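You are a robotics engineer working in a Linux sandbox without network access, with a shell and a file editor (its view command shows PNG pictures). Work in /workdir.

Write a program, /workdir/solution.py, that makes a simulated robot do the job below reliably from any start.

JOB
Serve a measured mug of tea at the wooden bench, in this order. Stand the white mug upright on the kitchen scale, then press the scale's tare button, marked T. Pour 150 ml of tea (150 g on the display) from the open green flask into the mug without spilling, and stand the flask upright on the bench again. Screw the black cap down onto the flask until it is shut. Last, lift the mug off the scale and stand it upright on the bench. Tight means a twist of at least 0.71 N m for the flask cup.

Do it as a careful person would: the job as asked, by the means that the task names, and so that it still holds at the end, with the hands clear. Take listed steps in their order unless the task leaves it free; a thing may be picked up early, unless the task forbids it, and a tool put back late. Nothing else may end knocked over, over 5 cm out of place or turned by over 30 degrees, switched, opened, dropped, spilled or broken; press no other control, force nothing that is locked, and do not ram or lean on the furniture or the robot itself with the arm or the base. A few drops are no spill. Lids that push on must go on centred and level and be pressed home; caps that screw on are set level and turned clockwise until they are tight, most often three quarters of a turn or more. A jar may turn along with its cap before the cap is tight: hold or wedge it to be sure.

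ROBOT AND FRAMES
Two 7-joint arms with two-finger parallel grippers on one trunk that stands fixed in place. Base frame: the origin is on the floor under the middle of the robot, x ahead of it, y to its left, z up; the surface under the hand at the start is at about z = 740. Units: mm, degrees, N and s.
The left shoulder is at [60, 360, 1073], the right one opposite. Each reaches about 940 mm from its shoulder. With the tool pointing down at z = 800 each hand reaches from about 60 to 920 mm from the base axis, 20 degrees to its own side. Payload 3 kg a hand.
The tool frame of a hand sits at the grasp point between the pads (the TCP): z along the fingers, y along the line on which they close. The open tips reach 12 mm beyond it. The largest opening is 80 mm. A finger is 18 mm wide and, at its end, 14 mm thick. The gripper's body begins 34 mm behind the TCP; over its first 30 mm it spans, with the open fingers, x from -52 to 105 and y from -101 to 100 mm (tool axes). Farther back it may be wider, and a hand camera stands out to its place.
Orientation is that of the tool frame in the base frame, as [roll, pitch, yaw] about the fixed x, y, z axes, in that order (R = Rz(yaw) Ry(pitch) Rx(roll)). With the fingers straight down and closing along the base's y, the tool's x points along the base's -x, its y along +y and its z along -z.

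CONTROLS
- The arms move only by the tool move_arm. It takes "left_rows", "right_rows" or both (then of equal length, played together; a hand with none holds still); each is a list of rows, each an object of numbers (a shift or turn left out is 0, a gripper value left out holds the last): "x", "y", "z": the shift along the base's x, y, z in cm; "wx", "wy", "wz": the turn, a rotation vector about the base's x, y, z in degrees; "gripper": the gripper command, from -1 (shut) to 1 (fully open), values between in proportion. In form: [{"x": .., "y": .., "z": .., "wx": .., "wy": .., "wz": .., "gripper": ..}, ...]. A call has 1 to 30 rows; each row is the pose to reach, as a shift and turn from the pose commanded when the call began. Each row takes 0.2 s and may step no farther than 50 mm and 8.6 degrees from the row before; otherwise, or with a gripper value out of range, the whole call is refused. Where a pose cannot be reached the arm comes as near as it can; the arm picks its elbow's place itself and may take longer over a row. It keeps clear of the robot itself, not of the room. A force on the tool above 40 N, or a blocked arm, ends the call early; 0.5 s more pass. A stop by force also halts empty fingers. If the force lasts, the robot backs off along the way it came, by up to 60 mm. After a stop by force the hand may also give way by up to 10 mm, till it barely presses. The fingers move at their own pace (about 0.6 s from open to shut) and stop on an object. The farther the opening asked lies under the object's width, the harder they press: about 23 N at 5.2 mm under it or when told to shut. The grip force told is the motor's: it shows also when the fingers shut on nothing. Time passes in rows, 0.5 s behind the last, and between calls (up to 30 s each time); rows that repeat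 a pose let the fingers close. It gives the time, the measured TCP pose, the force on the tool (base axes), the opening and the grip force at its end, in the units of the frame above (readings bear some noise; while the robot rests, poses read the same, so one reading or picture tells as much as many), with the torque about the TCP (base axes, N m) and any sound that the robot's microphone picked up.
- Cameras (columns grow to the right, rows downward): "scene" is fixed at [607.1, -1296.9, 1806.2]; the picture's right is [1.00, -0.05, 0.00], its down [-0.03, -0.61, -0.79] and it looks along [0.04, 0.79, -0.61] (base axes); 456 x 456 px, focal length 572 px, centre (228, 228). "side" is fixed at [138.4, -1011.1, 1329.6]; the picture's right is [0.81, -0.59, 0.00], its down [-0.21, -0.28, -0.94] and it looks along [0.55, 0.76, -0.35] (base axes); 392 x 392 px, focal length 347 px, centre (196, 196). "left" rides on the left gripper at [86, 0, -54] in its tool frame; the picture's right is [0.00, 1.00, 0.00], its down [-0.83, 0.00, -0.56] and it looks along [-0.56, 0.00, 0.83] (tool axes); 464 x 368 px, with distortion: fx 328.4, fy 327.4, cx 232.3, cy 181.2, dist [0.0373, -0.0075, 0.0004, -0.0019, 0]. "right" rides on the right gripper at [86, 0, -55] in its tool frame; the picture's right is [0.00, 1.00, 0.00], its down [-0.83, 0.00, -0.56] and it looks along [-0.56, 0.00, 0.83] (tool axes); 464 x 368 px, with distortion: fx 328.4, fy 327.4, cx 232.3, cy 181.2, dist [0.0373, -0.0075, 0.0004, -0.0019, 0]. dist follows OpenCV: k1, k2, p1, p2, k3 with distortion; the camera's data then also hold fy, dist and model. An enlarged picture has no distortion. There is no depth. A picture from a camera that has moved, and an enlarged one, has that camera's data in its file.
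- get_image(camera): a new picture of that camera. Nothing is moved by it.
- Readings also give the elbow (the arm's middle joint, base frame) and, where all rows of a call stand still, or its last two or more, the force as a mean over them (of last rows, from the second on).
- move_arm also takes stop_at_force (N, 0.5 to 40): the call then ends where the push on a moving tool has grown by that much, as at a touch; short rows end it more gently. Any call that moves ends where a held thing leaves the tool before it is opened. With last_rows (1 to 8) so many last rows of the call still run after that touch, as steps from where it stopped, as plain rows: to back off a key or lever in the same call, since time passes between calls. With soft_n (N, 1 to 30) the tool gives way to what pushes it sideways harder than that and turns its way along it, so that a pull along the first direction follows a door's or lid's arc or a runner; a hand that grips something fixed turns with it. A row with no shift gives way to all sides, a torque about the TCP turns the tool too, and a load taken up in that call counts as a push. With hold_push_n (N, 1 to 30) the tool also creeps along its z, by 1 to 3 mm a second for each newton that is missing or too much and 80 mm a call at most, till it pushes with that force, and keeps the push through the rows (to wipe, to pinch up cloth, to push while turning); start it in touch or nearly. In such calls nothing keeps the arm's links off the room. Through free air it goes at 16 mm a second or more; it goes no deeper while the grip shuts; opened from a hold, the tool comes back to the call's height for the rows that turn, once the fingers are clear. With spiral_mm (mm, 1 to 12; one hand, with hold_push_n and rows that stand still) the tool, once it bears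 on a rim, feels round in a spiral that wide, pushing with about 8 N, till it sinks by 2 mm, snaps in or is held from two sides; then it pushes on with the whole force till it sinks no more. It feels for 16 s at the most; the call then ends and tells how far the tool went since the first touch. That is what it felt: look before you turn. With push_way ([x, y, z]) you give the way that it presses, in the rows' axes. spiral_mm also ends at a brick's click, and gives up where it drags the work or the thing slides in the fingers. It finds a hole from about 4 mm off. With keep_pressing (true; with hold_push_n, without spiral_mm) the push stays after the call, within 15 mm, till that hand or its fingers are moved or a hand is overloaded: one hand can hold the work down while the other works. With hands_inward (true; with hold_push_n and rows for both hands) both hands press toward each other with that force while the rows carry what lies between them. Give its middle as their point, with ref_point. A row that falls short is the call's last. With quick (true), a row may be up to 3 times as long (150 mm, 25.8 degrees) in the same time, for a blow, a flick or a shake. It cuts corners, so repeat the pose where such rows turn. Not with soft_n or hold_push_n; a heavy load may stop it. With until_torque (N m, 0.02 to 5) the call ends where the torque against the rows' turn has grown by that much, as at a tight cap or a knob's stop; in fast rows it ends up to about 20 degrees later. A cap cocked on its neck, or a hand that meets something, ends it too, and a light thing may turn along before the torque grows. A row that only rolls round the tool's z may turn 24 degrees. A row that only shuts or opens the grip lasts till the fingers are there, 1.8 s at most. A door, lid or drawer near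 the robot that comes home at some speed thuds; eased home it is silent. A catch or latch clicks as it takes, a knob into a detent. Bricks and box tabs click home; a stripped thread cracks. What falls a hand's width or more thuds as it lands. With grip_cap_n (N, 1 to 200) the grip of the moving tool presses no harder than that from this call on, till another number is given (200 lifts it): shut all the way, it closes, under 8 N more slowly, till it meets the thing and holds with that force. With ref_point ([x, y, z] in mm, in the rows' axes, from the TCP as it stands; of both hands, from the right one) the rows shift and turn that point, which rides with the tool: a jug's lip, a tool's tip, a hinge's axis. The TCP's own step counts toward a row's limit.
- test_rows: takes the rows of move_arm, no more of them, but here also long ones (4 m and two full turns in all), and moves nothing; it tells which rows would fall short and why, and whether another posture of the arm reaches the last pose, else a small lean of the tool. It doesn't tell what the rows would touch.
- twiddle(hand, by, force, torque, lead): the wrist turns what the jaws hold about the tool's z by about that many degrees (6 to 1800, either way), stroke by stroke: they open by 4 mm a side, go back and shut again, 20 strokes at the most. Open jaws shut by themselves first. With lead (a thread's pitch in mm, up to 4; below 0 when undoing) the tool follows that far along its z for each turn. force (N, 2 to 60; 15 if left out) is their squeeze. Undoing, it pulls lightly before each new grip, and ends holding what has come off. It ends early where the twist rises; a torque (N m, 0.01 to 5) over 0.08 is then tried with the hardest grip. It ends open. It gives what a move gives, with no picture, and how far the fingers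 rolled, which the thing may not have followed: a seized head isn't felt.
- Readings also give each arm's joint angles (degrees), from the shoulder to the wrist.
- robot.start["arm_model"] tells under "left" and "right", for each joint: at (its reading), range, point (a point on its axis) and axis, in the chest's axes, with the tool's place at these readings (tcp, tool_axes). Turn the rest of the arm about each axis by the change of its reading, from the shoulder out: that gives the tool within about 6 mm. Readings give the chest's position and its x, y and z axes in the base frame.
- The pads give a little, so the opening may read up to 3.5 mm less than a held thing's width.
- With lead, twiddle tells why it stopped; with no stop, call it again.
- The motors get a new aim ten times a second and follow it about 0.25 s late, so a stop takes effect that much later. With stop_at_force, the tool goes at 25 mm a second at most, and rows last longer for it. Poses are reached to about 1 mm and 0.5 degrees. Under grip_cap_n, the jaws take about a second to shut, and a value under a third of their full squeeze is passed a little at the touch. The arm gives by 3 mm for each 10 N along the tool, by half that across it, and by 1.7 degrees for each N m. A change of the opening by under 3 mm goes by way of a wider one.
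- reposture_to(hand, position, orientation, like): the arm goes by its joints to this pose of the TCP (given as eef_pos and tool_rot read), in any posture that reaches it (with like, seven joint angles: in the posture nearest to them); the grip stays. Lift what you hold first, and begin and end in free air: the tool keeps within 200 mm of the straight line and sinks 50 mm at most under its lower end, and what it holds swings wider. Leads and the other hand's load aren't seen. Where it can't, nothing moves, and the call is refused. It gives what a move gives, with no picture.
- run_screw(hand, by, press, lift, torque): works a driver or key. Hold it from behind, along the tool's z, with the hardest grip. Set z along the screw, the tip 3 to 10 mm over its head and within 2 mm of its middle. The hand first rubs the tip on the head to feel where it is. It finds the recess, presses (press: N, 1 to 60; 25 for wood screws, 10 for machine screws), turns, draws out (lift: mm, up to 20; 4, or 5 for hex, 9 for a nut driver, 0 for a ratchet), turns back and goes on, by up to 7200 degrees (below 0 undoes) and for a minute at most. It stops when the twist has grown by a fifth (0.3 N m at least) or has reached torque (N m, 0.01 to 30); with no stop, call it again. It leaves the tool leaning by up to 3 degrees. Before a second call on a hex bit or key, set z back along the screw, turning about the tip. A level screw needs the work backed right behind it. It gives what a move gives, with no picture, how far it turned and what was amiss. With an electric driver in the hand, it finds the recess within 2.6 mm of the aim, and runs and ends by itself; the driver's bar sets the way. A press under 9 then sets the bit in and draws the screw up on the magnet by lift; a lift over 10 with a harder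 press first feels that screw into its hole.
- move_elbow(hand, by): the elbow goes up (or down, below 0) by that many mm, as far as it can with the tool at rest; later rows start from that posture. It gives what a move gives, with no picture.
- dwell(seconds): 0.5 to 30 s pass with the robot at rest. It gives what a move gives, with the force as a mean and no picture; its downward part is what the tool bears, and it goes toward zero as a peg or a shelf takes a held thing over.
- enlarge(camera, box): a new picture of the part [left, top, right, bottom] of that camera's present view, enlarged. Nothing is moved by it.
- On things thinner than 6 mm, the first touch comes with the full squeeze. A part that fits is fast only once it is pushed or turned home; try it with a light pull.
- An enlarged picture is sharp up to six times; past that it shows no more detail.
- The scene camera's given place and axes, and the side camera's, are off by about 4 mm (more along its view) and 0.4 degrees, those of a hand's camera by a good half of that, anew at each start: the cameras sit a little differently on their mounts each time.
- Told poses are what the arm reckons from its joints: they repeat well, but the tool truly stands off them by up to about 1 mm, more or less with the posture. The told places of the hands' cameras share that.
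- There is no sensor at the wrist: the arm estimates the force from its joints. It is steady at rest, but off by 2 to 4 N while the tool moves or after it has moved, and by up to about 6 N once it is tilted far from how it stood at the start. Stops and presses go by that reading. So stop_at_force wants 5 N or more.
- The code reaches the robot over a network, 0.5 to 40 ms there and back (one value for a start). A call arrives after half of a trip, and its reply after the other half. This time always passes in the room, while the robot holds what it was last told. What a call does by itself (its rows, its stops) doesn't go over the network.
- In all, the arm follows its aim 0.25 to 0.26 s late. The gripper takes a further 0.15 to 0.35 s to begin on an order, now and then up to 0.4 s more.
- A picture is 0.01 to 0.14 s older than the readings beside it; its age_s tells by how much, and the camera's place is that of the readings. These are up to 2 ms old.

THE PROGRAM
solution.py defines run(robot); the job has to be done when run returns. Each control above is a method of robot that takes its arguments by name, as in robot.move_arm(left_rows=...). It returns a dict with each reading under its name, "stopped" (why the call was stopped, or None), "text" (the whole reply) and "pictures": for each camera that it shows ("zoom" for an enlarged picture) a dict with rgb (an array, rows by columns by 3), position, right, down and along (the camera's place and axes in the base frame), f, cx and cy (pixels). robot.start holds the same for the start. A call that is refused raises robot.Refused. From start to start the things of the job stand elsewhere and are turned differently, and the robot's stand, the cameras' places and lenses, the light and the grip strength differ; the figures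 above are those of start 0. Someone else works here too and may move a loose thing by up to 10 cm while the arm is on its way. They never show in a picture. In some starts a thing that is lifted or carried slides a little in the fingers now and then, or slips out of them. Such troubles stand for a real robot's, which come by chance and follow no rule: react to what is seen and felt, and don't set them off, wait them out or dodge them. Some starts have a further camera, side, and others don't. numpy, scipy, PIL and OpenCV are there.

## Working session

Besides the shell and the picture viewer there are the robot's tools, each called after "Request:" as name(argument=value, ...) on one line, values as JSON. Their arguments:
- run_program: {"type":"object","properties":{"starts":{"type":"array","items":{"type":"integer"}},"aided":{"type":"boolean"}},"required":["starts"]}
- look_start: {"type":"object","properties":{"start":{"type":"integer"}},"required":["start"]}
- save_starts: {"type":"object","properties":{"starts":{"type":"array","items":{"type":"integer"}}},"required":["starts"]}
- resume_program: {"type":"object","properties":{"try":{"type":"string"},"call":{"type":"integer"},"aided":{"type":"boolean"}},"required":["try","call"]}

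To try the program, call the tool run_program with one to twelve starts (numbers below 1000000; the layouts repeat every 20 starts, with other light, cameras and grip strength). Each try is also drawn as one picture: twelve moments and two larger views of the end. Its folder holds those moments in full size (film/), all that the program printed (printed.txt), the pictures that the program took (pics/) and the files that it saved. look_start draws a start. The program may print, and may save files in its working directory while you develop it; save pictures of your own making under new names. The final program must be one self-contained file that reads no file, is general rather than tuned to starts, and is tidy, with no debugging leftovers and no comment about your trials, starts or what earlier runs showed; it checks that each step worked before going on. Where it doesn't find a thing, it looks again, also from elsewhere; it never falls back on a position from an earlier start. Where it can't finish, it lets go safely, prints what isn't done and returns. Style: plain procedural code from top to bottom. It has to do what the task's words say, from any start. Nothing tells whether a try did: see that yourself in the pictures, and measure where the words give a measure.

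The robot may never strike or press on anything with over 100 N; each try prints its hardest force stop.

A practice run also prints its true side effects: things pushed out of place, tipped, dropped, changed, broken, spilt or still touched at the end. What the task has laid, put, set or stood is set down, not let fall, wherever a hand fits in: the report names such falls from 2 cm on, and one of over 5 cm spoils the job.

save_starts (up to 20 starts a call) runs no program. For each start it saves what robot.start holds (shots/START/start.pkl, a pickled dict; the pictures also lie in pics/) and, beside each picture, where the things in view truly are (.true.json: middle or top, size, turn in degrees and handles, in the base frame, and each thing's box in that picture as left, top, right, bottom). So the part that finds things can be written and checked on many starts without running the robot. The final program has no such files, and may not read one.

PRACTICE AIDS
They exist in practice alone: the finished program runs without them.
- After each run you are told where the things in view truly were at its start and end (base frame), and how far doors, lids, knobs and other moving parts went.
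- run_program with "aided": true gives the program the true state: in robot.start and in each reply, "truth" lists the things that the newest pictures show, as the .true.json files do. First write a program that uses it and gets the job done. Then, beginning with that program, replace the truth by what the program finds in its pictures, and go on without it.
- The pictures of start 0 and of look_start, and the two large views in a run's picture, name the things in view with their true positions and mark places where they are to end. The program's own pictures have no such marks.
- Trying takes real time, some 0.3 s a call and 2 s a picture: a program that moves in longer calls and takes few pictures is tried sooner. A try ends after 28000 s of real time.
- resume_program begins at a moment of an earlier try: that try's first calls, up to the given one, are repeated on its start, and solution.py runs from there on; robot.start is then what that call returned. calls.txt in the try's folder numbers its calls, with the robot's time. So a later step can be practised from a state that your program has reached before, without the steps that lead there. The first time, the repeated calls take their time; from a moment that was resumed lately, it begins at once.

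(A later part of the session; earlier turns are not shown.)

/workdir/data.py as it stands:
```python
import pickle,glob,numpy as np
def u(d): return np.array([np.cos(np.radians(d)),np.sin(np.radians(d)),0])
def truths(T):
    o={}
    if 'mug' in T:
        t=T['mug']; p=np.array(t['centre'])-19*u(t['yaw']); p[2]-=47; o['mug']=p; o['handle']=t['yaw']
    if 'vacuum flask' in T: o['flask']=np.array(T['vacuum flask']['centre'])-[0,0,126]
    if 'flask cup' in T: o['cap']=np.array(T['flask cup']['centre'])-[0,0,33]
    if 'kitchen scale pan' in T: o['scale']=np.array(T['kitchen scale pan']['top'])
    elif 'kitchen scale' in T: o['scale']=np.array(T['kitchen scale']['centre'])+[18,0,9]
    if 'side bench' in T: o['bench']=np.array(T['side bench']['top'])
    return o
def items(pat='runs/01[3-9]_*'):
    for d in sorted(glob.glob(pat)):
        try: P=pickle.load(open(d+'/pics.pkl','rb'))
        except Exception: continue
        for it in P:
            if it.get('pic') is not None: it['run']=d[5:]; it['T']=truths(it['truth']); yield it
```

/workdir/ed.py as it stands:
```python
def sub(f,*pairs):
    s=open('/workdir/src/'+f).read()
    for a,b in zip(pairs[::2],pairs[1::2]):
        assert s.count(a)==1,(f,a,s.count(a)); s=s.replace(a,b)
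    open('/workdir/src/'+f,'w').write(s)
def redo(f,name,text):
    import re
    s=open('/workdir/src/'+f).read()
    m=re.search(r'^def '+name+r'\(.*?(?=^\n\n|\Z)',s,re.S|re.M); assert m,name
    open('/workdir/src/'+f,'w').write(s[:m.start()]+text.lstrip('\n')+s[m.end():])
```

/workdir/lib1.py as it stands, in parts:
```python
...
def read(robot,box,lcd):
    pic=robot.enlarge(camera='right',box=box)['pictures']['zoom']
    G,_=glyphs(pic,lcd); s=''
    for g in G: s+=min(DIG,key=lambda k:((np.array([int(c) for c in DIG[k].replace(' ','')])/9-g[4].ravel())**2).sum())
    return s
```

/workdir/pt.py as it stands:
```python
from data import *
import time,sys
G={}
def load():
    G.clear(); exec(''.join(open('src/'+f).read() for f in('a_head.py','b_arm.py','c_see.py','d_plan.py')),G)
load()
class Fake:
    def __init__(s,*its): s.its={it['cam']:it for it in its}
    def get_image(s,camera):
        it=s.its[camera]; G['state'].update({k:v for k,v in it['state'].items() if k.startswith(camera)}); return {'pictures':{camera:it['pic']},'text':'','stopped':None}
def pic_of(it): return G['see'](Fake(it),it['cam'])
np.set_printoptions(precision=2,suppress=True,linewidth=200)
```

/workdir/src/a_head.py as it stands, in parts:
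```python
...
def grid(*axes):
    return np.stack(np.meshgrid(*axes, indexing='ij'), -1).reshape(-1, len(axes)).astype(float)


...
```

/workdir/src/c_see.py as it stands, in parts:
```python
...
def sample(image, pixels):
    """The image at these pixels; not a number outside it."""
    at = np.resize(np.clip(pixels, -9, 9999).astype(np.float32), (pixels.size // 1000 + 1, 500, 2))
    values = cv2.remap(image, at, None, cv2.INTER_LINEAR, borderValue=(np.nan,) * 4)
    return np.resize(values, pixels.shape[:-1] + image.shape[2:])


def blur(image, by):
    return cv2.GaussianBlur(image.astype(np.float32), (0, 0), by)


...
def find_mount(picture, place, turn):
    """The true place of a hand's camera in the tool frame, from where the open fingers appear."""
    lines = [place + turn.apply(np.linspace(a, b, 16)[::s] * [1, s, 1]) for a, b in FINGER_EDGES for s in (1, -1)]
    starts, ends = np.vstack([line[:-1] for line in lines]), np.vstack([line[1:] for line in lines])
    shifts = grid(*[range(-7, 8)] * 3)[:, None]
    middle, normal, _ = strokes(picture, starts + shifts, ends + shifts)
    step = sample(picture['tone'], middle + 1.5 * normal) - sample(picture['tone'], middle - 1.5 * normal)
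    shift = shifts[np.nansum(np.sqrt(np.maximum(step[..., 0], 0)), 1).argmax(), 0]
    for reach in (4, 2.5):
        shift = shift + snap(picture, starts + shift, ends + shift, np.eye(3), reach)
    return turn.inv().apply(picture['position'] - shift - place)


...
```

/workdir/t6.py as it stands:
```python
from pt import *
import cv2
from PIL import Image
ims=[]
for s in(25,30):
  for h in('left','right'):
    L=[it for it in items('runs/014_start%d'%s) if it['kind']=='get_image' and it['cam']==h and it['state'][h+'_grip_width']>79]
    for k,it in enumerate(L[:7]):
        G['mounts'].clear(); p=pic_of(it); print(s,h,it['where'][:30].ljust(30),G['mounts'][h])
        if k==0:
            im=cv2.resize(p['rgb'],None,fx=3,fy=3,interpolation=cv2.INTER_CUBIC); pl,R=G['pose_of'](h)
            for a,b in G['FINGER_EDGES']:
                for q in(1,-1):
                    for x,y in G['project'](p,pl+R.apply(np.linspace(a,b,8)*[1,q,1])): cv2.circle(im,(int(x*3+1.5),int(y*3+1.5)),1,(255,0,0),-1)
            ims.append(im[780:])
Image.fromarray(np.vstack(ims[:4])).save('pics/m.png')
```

View /workdir/pics/m.png

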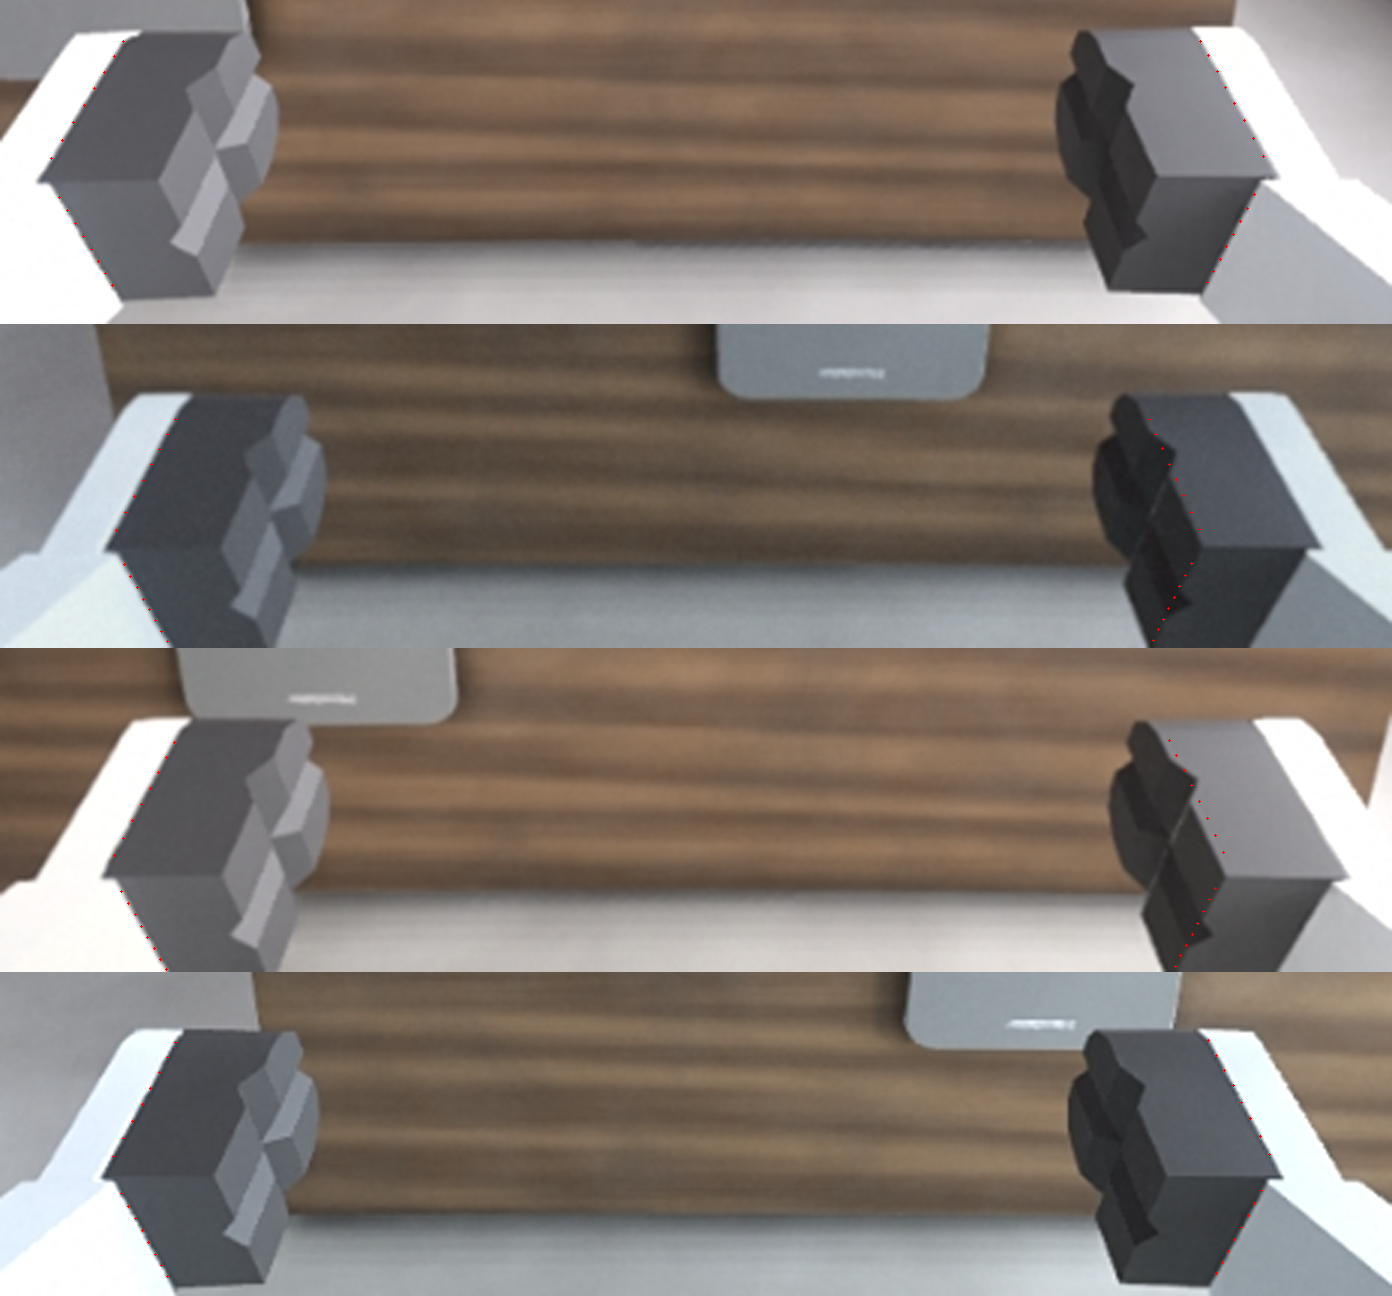

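```bash
cd /workdir; cat vis0.py; python t6.py
```

```text
import numpy as np, cv2
from scipy.spatial.transform import Rotation as Rot
def project(pic, P):
    d = np.asarray(P, float) - pic['position']
    z = np.maximum(d @ pic['along'], 1.0)
    x, y = d @ pic['right'] / z, d @ pic['down'] / z
    if 'dist' in pic:
        k1, k2, p1, p2 = pic['dist'][:4]
        r = np.minimum(x * x + y * y, 2.0)
        g = 1 + k1 * r + k2 * r * r
        x, y = x * g + 2 * p1 * x * y + p2 * (r + 2 * x * x), y * g + p1 * (r + 2 * y * y) + 2 * p2 * x * y
    return np.stack([pic['cx'] + pic['f'] * x, pic['cy'] + pic.get('fy', pic['f']) * y], -1) - 0.5
def sample(im, uv):
    q = np.clip(uv, -9, 999).astype(np.float32).reshape(len(uv), -1, 2)
    out = cv2.remap(im, q[..., 0], q[..., 1], cv2.INTER_LINEAR, borderMode=cv2.BORDER_CONSTANT, borderValue=(np.nan,)*4)
    return out.reshape(uv.shape[:-1] + im.shape[2:])
def tone(pic):
    return cv2.GaussianBlur(pic['rgb'].astype(np.float32), (0, 0), 0.7)
def outline(pic, foot, profile, n=160):
    a = np.radians(np.arange(0, 360, 4))
    P = np.vstack([np.c_[r * np.cos(a), r * np.sin(a), np.full(len(a), h)] for r, h in profile]) + foot
    uv = project(pic, P)
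    k = cv2.convexHull(uv.astype(np.float32), returnPoints=False).ravel()
    k = np.r_[k, k[0]]
    s = np.r_[0, np.cumsum(np.linalg.norm(np.diff(uv[k], axis=0), axis=1))]
    at = lambda t: np.stack([np.interp(t, s, P[k, i], period=s[-1]) for i in range(3)], -1)
    t = np.linspace(0, s[-1], n, endpoint=False)
    d = project(pic, at(t + 0.5)) - project(pic, at(t - 0.5))
    return at(t), np.c_[d[:, 1], -d[:, 0]] / np.linalg.norm(d, axis=1)[:, None]
def snap(pic, P, N, ways, reach, bright=False, grow=False):
    im = tone(pic); t = np.arange(-reach, reach + 0.1, 0.5)
    uv = project(pic, P)
    line = uv[:, None] + N[:, None] * t[:, None]
    step = sample(im, line + N[:, None]) - sample(im, line - N[:, None])
    g = np.maximum(step.mean(-1), 0) if bright else np.linalg.norm(step, axis=-1)
    seen = np.isfinite(g).all(1); g = np.nan_to_num(g)
    k = np.clip(g.argmax(1), 1, len(t) - 2); i = np.arange(len(P))
    a, b, c = g[i, k - 1], g[i, k], g[i, k + 1]
    off = t[k] + 0.25 * np.clip((a - c) / np.minimum(a - 2 * b + c, -1e-3), -2, 2)
    J = np.stack([((project(pic, P + w) - uv) * N).sum(1) for w in ways]+([np.ones(len(P))] if grow else []), 1)
    w0 = seen * np.clip((b - 6) / 15, 0, 1); w = w0
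    for scale in (reach, reach / 2, 1.5, 1.0, 0.7, 0.7):
        x = np.linalg.solve(J.T @ (J * w[:, None]) + 1e-3 * np.eye(J.shape[1]), J.T @ (w * off))
        res = off - J @ x
        w = w0 / (1 + (res / scale) ** 2) ** 2
    return x, (w0 * (np.abs(res) < 1.2)).sum() / max(seen.sum(), 1), res, w0
def sweep(pic, P, N, shifts, bright=False):
    im = tone(pic)
    uv = project(pic, P[None] + shifts[:, None])
    step = sample(im, uv + 1.5*N) - sample(im, uv - 1.5*N)
    g = np.maximum(step.mean(-1), 0) if bright else np.linalg.norm(step, axis=-1)
    return shifts[np.sqrt(np.nan_to_num(g)).sum(1).argmax()]
def grid(*axes): return np.stack(np.meshgrid(*axes, indexing='ij'), -1).reshape(-1, len(axes)).astype(float)
25 left first_look/look_down           [ 81.86   2.67 -53.37]
25 left first_look/survey/look_down    [ 81.83   2.67 -53.43]
25 left pour/survey/look_down          [ 81.81   2.55 -53.41]
25 left pour/grip_flask                [ 81.67   3.12 -53.66]
25 left pour/grip_flask                [ 81.74   3.14 -53.59]
25 left pour/stand_flask               [ 81.61   3.31 -53.8 ]
25 left close_flask/survey/look_down   [ 81.78   2.62 -53.46]
25 right first_look/look_down           [ 93.73   3.02 -56.77]
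25 right first_look/survey/look_down    [ 86.06  -1.57 -52.31]
25 right mug_on_scale/carry_mug         [ 86.17  -1.75 -52.22]
25 right mug_on_scale/carry_mug         [ 86.26  -1.71 -52.27]
25 right mug_on_scale/watch_display     [ 86.12  -1.75 -52.39]
25 right tare/watch_display             [ 86.21  -1.59 -52.34]
25 right tare/watch_display             [ 86.08  -1.66 -52.3 ]
30 left first_look/look_down           [ 91.72   2.12 -55.53]
30 left first_look/survey/look_down    [ 84.52  -2.37 -51.14]
30 left survey/look_down               [ 91.67   2.16 -55.51]
30 left pour/survey/look_down          [ 91.76   2.2  -55.53]
30 left pour/grip_flask                [ 84.54  -2.31 -51.36]
30 left pour/grip_flask                [ 84.52  -2.23 -51.34]
30 left pour/stand_flask               [ 84.71  -1.89 -51.1 ]
30 right first_look/look_down           [ 86.82   0.18 -54.67]
30 right first_look/survey/look_down    [ 86.79   0.14 -54.76]
30 right mug_on_scale/carry_mug         [ 86.95   0.21 -54.54]
30 right survey/look_down               [ 86.93   0.13 -54.76]
30 right mug_on_scale/carry_mug         [ 87.11   0.22 -54.52]
30 right mug_on_scale/carry_mug         [ 87.29   0.16 -54.76]
30 right mug_on_scale/watch_display     [ 87.27   0.2  -54.77]
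```

```bash
cd /workdir; python - <<'P'
from ed import *
sub('c_see.py',"""    step = sample(picture['tone'], middle + 1.5 * normal) - sample(picture['tone'], middle - 1.5 * normal)
    shift = shifts[np.nansum(np.sqrt(np.maximum(step[..., 0], 0)), 1).argmax(), 0]
""","""    light = blur(picture['rgb'].mean(2), 0.7)
    step = sample(light, middle + 2 * normal) - sample(light, middle - 2 * normal)
    shift = shifts[np.nansum(np.maximum(step, 0) ** 0.75, 1).argmax(), 0]
""")
P
cat > t11.py <<'P'
from pt import *
import collections
D=collections.defaultdict(list)
for it in items('runs/01[3-9]_*'):
    h=it['cam']
    if it['kind']=='get_image' and it['state'][h+'_grip_width']>79 and 'look_down' in it['where']:
        G['mounts'].clear(); p=pic_of(it); pl,R=G['pose_of'](h)
        D[it['run'],h].append(np.r_[G['mounts'][h],R.inv().apply(it['pic']['position']-pl)])
for k,v in D.items():
    v=np.array(v); print(k,len(v),np.median(v,0)[:3],(np.median(v,0)[:3]-np.median(v,0)[3:]),abs(v-np.median(v,0))[:,:3].max(0))
out=[]
for s in range(20):
    S=pickle.load(open(f'shots/{s}/start.pkl','rb'))
    for h in('left','right'):
        G['mounts'].clear(); p=pic_of(dict(cam=h,pic=S['pictures'][h],state={k:v for k,v in S.items()})); pl,R=G['pose_of'](h)
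        out.append(G['mounts'][h]-R.inv().apply(S['pictures'][h]['position']-pl))
out=np.array(out); print(out.reshape(-1,12)); print(out.mean(0),out.std(0),abs(out).max(0))
P
python t11.py
```

```text
Traceback (most recent call last):
  File "/workdir/t11.py", line 6, in <module>
    if it['kind']=='get_image' and it['state'][h+'_grip_width']>79 and 'look_down' in it['where']:
                                   ~~~~~~~~~~~^^^^^^^^^^^^^^^^^
KeyError: 'scene_grip_width'
```

```bash
cd /workdir; sed -i "s/if it\['kind'\]=='get_image' and it\['state'\]/if h in('left','right') and it['kind']=='get_image' and it['state']/; s/ and 'look_down' in it\['where'\]/ and ('look_down' in it['where'] or 'survey' in it['where'])/" t11.py; python t11.py
```

```text
('013_start21', 'left') 4 [ 84.99  -0.72 -57.13] [-0.46 -0.35 -2.64] [0.01 0.04 0.04]
('013_start21', 'right') 4 [ 86.1    2.03 -56.38] [-0.78  2.12 -1.52] [0.2  0.04 0.13]
('013_start22', 'left') 5 [ 85.9   -2.77 -53.58] [ 0.5  -3.11  0.82] [0.05 0.04 0.06]
('013_start22', 'right') 5 [ 86.66  -1.3  -55.06] [ 1.38 -0.63  0.05] [0.07 0.07 0.11]
('013_start23', 'left') 4 [ 88.65   2.02 -60.03] [ 3.04  2.45 -5.43] [0.08 0.14 0.03]
('013_start23', 'right') 4 [ 85.56  -1.93 -56.56] [-0.65 -2.37 -1.83] [0.06 0.07 0.09]
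('013_start24', 'left') 4 [ 85.53  -1.13 -52.89] [ 0.04 -1.42  1.59] [0.06 0.02 0.08]
('013_start24', 'right') 4 [ 83.99  -1.87 -50.34] [-1.84 -0.89  4.71] [0.14 0.14 0.14]
('013_start25', 'left') 1 [ 81.87   2.66 -53.38] [-3.95  3.07  0.78] [0. 0. 0.]
('013_start25', 'right') 1 [ 86.08  -1.65 -52.24] [-0.35 -2.4   2.7 ] [0. 0. 0.]
('013_start26', 'left') 1 [ 88.07  -2.08 -56.9 ] [ 2.13 -1.96 -2.31] [0. 0. 0.]
('013_start26', 'right') 1 [ 90.45  -0.25 -57.36] [ 5.13 -0.32 -2.27] [0. 0. 0.]
('013_start27', 'left') 4 [ 86.44  -1.01 -58.29] [ 1.02 -0.91 -3.71] [0.06 0.02 0.06]
('013_start27', 'right') 4 [ 88.54  -1.77 -53.99] [ 1.96 -1.45  0.88] [0.18 0.06 0.19]
('013_start28', 'left') 4 [ 88.92  -1.28 -57.34] [ 3.17 -1.01 -2.94] [0.04 0.04 0.09]
('013_start28', 'right') 4 [ 86.86   1.13 -56.57] [ 1.36  0.27 -1.66] [0.34 0.09 0.27]
('014_start25', 'left') 4 [ 81.82   2.64 -53.42] [-3.94  3.    1.04] [0.04 0.1  0.05]
('014_start25', 'right') 4 [ 86.04  -1.59 -52.33] [-0.16 -2.43  2.34] [0.04 0.2  0.1 ]
('014_start26', 'left') 5 [ 88.03  -2.   -56.96] [ 2.29 -2.15 -2.42] [0.03 0.14 0.07]
('014_start26', 'right') 5 [ 90.42  -0.38 -57.45] [ 5.6  -0.18 -2.3 ] [0.09 0.05 0.14]
('014_start29', 'left') 5 [ 84.3    1.88 -54.5 ] [-1.15  2.04 -0.19] [0.08 0.08 0.11]
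('014_start29', 'right') 5 [ 88.39  -0.33 -56.95] [ 2.35 -0.62 -2.14] [0.25 0.08 0.35]
('014_start30', 'left') 12 [ 84.59  -2.29 -51.15] [-0.94 -2.6   3.31] [7.13 4.45 4.38]
('014_start30', 'right') 12 [ 86.9    0.14 -54.61] [1.74 0.86 0.63] [0.11 0.13 0.15]
[[ 2.03  0.16  2.18  0.23 -1.18  3.97  2.69  0.4  -3.32  0.55 -0.95 -2.94]
 [ 3.86  2.5  -2.8  -2.08  0.37  4.17  3.41  2.43 -4.82 -1.5  -3.01  0.07]
 [ 0.29  0.18 -4.95 -1.11  0.8   3.57 -0.97 -0.94  1.95  0.46 -0.35  1.45]
 [-0.47 -1.77  2.36  1.59  0.12  2.14 -1.35  0.39  0.72  0.44 -0.18 -1.94]
 [-1.18 -2.18  0.49 -1.09  2.2   1.5   1.52 -0.38  0.18 -0.44 -0.99 -0.56]
 [ 1.47 -2.42 -1.65 -2.4   0.98 -1.03 -2.44  0.96  0.3   0.01 -0.05 -0.13]
 [ 0.24 -1.57 -0.53 -0.97  0.19  0.45 -1.43  0.66  1.76  0.36 -2.37 -0.1 ]
 [ 1.02  0.17 -2.36 -0.1  -1.25 -0.99 -0.8   1.41  1.63  0.8  -0.28 -2.31]
 [ 2.11  1.66 -4.17 -3.09 -1.21  3.99  0.64 -1.04  1.27 -0.42 -1.68  1.79]
 [ 5.68 -0.02 -3.05 -1.97 -0.19  2.89 -1.02  0.85 -2.63  1.61  3.24 -1.23]]
[ 0.15 -0.11 -0.07] [1.8  1.4  2.42] [5.68 3.24 4.95]
```

```bash
cd /workdir; cat > t12.py <<'P'
from pt import *
import collections
L=[]
for it in items('runs/01[3-9]_*'):
    h=it['cam']
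    if h in('left','right') and it['kind']=='get_image' and it['state'][h+'_grip_width']>79 and ('look_down' in it['where'] or 'survey' in it['where']): L.append(it)
for s in range(20):
    S=pickle.load(open(f'shots/{s}/start.pkl','rb'))
    for h in('left','right'): L.append(dict(run=str(s),cam=h,pic=S['pictures'][h],state=dict(S)))
D=collections.defaultdict(list)
for it in L:
    G['mounts'].clear(); p=pic_of(it); D[it['run'],it['cam']].append(G['mounts'][it['cam']].copy())
R=collections.defaultdict(list)
for it in L:
    h=it['cam']; G['state'].update({k:v for k,v in it['state'].items() if k.startswith(h)}); place,turn=G['pose_of'](h); picture=it['pic']
    m=np.median(D[it['run'],h],0); true=picture['position']-place-turn.apply(m)
    lines = [place + turn.apply(np.linspace(a, b, 16)[::s] * [1, s, 1]) for a, b in G['FINGER_EDGES'] for s in (1, -1)]
    starts, ends = np.vstack([line[:-1] for line in lines]), np.vstack([line[1:] for line in lines])
    shifts = G['grid'](*[range(-8, 9)] * 3)[:, None]
    middle, normal, _ = G['strokes'](picture, starts + shifts, ends + shifts)
    far=np.linalg.norm(shifts[:,0]-true,axis=1)>5
    for name,(sg,off,pw,w) in dict(a=(0.7,2,.75,0),b=(1.5,3,1,0),c=(2,3,1,0),d=(1.5,3,1,.3),e=(2,3,1,.3),f=(2,4,1,.3)).items():
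        light=G['blur'](picture['rgb'].mean(2),sg)
        o,i=G['sample'](light,middle+off*normal),G['sample'](light,middle-off*normal)
        sc=np.nanmean(np.maximum(o-(1-w)*i,0)**pw,1) if 1 else 0
        sc=np.nansum(np.maximum(o-(1-w)*i,0)**pw,1)
        R[name].append((sc[far].max()/sc[~far].max(),np.linalg.norm(shifts[sc.argmax(),0]-true)))
for k,v in R.items(): v=np.array(v); print(k,np.sort(v[:,0])[-6:],np.sort(v[:,1])[-6:])
P
python t12.py
```

```text
a [0.96 0.99 1.02 1.03 1.1  1.11] [0.89 1.05 9.68 9.7  9.76 9.95]
b [0.92 0.92 0.94 0.95 0.97 0.98] [0.85 0.89 0.92 1.05 1.09 1.19]
c [0.91 0.92 0.93 0.94 0.96 0.97] [0.85 0.89 0.92 1.05 1.09 1.19]
d [0.87 0.88 0.88 0.89 0.9  0.93] [1.06 1.09 1.19 1.22 1.33 1.4 ]
e [0.87 0.88 0.88 0.89 0.89 0.91] [1.19 1.22 1.28 1.33 1.4  1.45]
f [0.84 0.86 0.86 0.87 0.9  0.9 ] [1.06 1.09 1.19 1.22 1.28 1.36]
```

```bash
cd /workdir; python - <<'P'
s=open('t12.py').read()
a=s.index("    for name,(sg"); b=s.index("for k,v in R")
s=s[:a]+"""    for name,(sg,off,c,w) in dict(a=(1.5,3,5,0),b=(1.5,3,20,0),c=(2,4,10,0),d=(2,4,10,.3),e=(2,4,30,.3)).items():
        light=G['blur'](picture['rgb'].mean(2),sg)
        o,i=G['sample'](light,middle+off*normal),G['sample'](light,middle-off*normal)
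        sc=(np.nansum(np.maximum(o-(1-w)*i,0).reshape(len(shifts),4,-1),2)/15+c).prod(1)
        R[name].append((sc[far].max()/sc[~far].max(),np.linalg.norm(shifts[sc.argmax(),0]-true)))
"""+s[b:]
open('t12.py','w').write(s)
P
python t12.py
```

```text
a [0.34 0.34 0.35 0.36 0.38 0.38] [0.83 0.84 0.85 0.91 0.92 0.92]
b [0.48 0.48 0.48 0.48 0.49 0.51] [0.82 0.83 0.84 0.91 0.92 0.92]
c [0.32 0.33 0.35 0.35 0.35 0.37] [0.81 0.83 0.91 0.92 0.92 1.01]
d [0.34 0.36 0.36 0.36 0.38 0.39] [1.09 1.11 1.19 1.22 1.36 1.44]
e [0.43 0.46 0.46 0.46 0.46 0.48] [1.11 1.19 1.19 1.22 1.36 1.44]
```

```bash
cd /workdir; python - <<'P'
from ed import *
sub('c_see.py',"""    light = blur(picture['rgb'].mean(2), 0.7)
    step = sample(light, middle + 2 * normal) - sample(light, middle - 2 * normal)
    shift = shifts[np.nansum(np.maximum(step, 0) ** 0.75, 1).argmax(), 0]
""","""    light = blur(picture['rgb'].mean(2), 2)
    step = np.maximum(sample(light, middle + 4 * normal) - sample(light, middle - 4 * normal), 0)
    shift = shifts[(np.nansum(step.reshape(len(shifts), len(lines), -1), 2) + 150).prod(1).argmax(), 0]
""","grid(*[range(-7, 8)] * 3)[:, None]","grid(*[range(-8, 9)] * 3)[:, None]")
P
python t11.py | tail -36 | cut -c1-100 | awk 'NR<=24{print $1,$2,$(NF-2),$(NF-1),$NF} NR>34'
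grep -a -B6 -A3 "JUMP mug" runs/014_start30/log.txt | head -40 | cut -c1-200; grep -a "JUMP" runs/013_start22/log.txt; grep -a "IN=" runs/014_start26/log.txt | grep -a "mug" | cut -c1-200
```

```text
('013_start21', 'left') [0.01 0.04 0.04]
('013_start21', 'right') [0.2 0.04 0.13]
('013_start22', 'left') [0.05 0.02 0.06]
('013_start22', 'right') [0.07 0.07 0.11]
('013_start23', 'left') [0.07 0.14 0.02]
('013_start23', 'right') 0.06 0.1 ]
('013_start24', 'left') 0.02 0.1 ]
('013_start24', 'right') [0.13 0.13 0.17]
('013_start25', 'left') [0. 0. 0.]
('013_start25', 'right') [0. 0. 0.]
('013_start26', 'left') [0. 0. 0.]
('013_start26', 'right') [0. 0. 0.]
('013_start27', 'left') [0.06 0.02 0.06]
('013_start27', 'right') [0.18 0.06 0.19]
('013_start28', 'left') [0.04 0.04 0.09]
('013_start28', 'right') [0.34 0.09 0.28]
('014_start25', 'left') [0.05 0.1 0.05]
('014_start25', 'right') 0.21 0.1 ]
('014_start26', 'left') [0.05 0.14 0.07]
('014_start26', 'right') [0.09 0.05 0.15]
('014_start29', 'left') [0.08 0.08 0.11]
('014_start29', 'right') [0.24 0.09 0.35]
('014_start30', 'left') [0.06 0.14 0.08]
('014_start30', 'right') [0.11 0.13 0.16]
[ 0.15 -0.11 -0.06] [1.8  1.4  2.42] [5.68 3.24 4.95]
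   FIND cap s=0.61 [617. 358. 740.] e=9
7 13s mug_on_scale/carry_mug/travel/move r p=718,-397,904 F=1,1,0 w=80.0 q=-3,30,-0,102,0,49,3
8 pic right mug_on_scale/carry_mug
   MEASURE mug s=0.72 [ 713.5 -438.5  740. ] e=[-0.2 -1.7  0. ]
   HANDLE 230 true -136.0 s=0.59
9 15s mug_on_scale/carry_mug/move r p=717,-401,862 F=1,0,2 w=35.6 q=-3,34,-0,102,0,44,3
   JUMP mug [ 700. -450.  787.] -> [ 660. -400.  787.] yaw -140.0 tilt 0
10 pic right mug_on_scale/carry_mug
   MEASURE mug s=0.56 [ 675.  -389.5  740. ] e=[ 0.5 -1.7  0. ]
PRINT While trying to stand the mug on the scale: the mug has moved by 62 mm.
   JUMP mug [ 634. -425.  787.] -> [ 592. -454.  787.] yaw -108.0 tilt 0
16 22s mug_on_scale/carry_mug/lift/move r p=540,-174,863 F=-1,-0,-4 w=4.8 q=9,15,12,135,-6,31,47 IN=6,-54,34 tilt=1
17 26s mug_on_scale/carry_mug/move r p=720,-113,862 F=-0,-0,-2 w=4.8 q=6,43,18,89,-16,50,-3 IN=6,-53,34 tilt=1
18 28s mug_on_scale/carry_mug/set_down r p=720,-114,840 F=-0,-0,-3 w=4.8 q=6,45,17,88,-16,49,-3 IN=7,-53,34 tilt=1 [stopped: stopped in row 9 (right hand): the force on the tool changed by as much as 
19 30s mug_on_scale/carry_mug/set_down/let_go/grip r p=720,-114,840 F=1,-1,1 w=35.9 q=6,45,17,88,-16,49,-3 IN=5,-51,35 tilt=0
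241 269s mug_on_bench/carry_mug/lift/move r p=727,-109,861 F=-0,-1,-5 w=5.9 q=14,43,9,86,-7,51,7 IN=1,-54,45 tilt=1
242 272s mug_on_bench/carry_mug/move r p=681,-322,865 F=-0,1,-4 w=5.5 q=1,28,3,112,-2,40,5 IN=1,-54,45 tilt=1
243 273s mug_on_bench/carry_mug/move r p=680,-323,863 F=-1,0,-4 w=5.5 q=0,28,3,112,-2,40,5 IN=2,-53,45 tilt=2
244 275s mug_on_bench/carry_mug/set_down r p=680,-323,832 F=-1,-1,-2 w=5.5 q=1,32,2,111,-3,37,6 IN=2,-54,44 tilt=1 [stopped: stopped in row 11 (right hand): the force on the tool changed by as much as
245 276s mug_on_bench/carry_mug/set_down r p=679,-323,832 F=-0,-0,-4 w=5.5 q=1,32,2,111,-3,37,6 IN=2,-54,44 tilt=1 [stopped: stopped in row 2 (right hand): the force on the tool changed by as much as 
246 278s mug_on_bench/carry_mug/set_down/let_go/grip r p=679,-324,832 F=0,-1,1 w=35.5 q=1,32,3,111,-3,37,5 IN=2,-53,45 tilt=0
```

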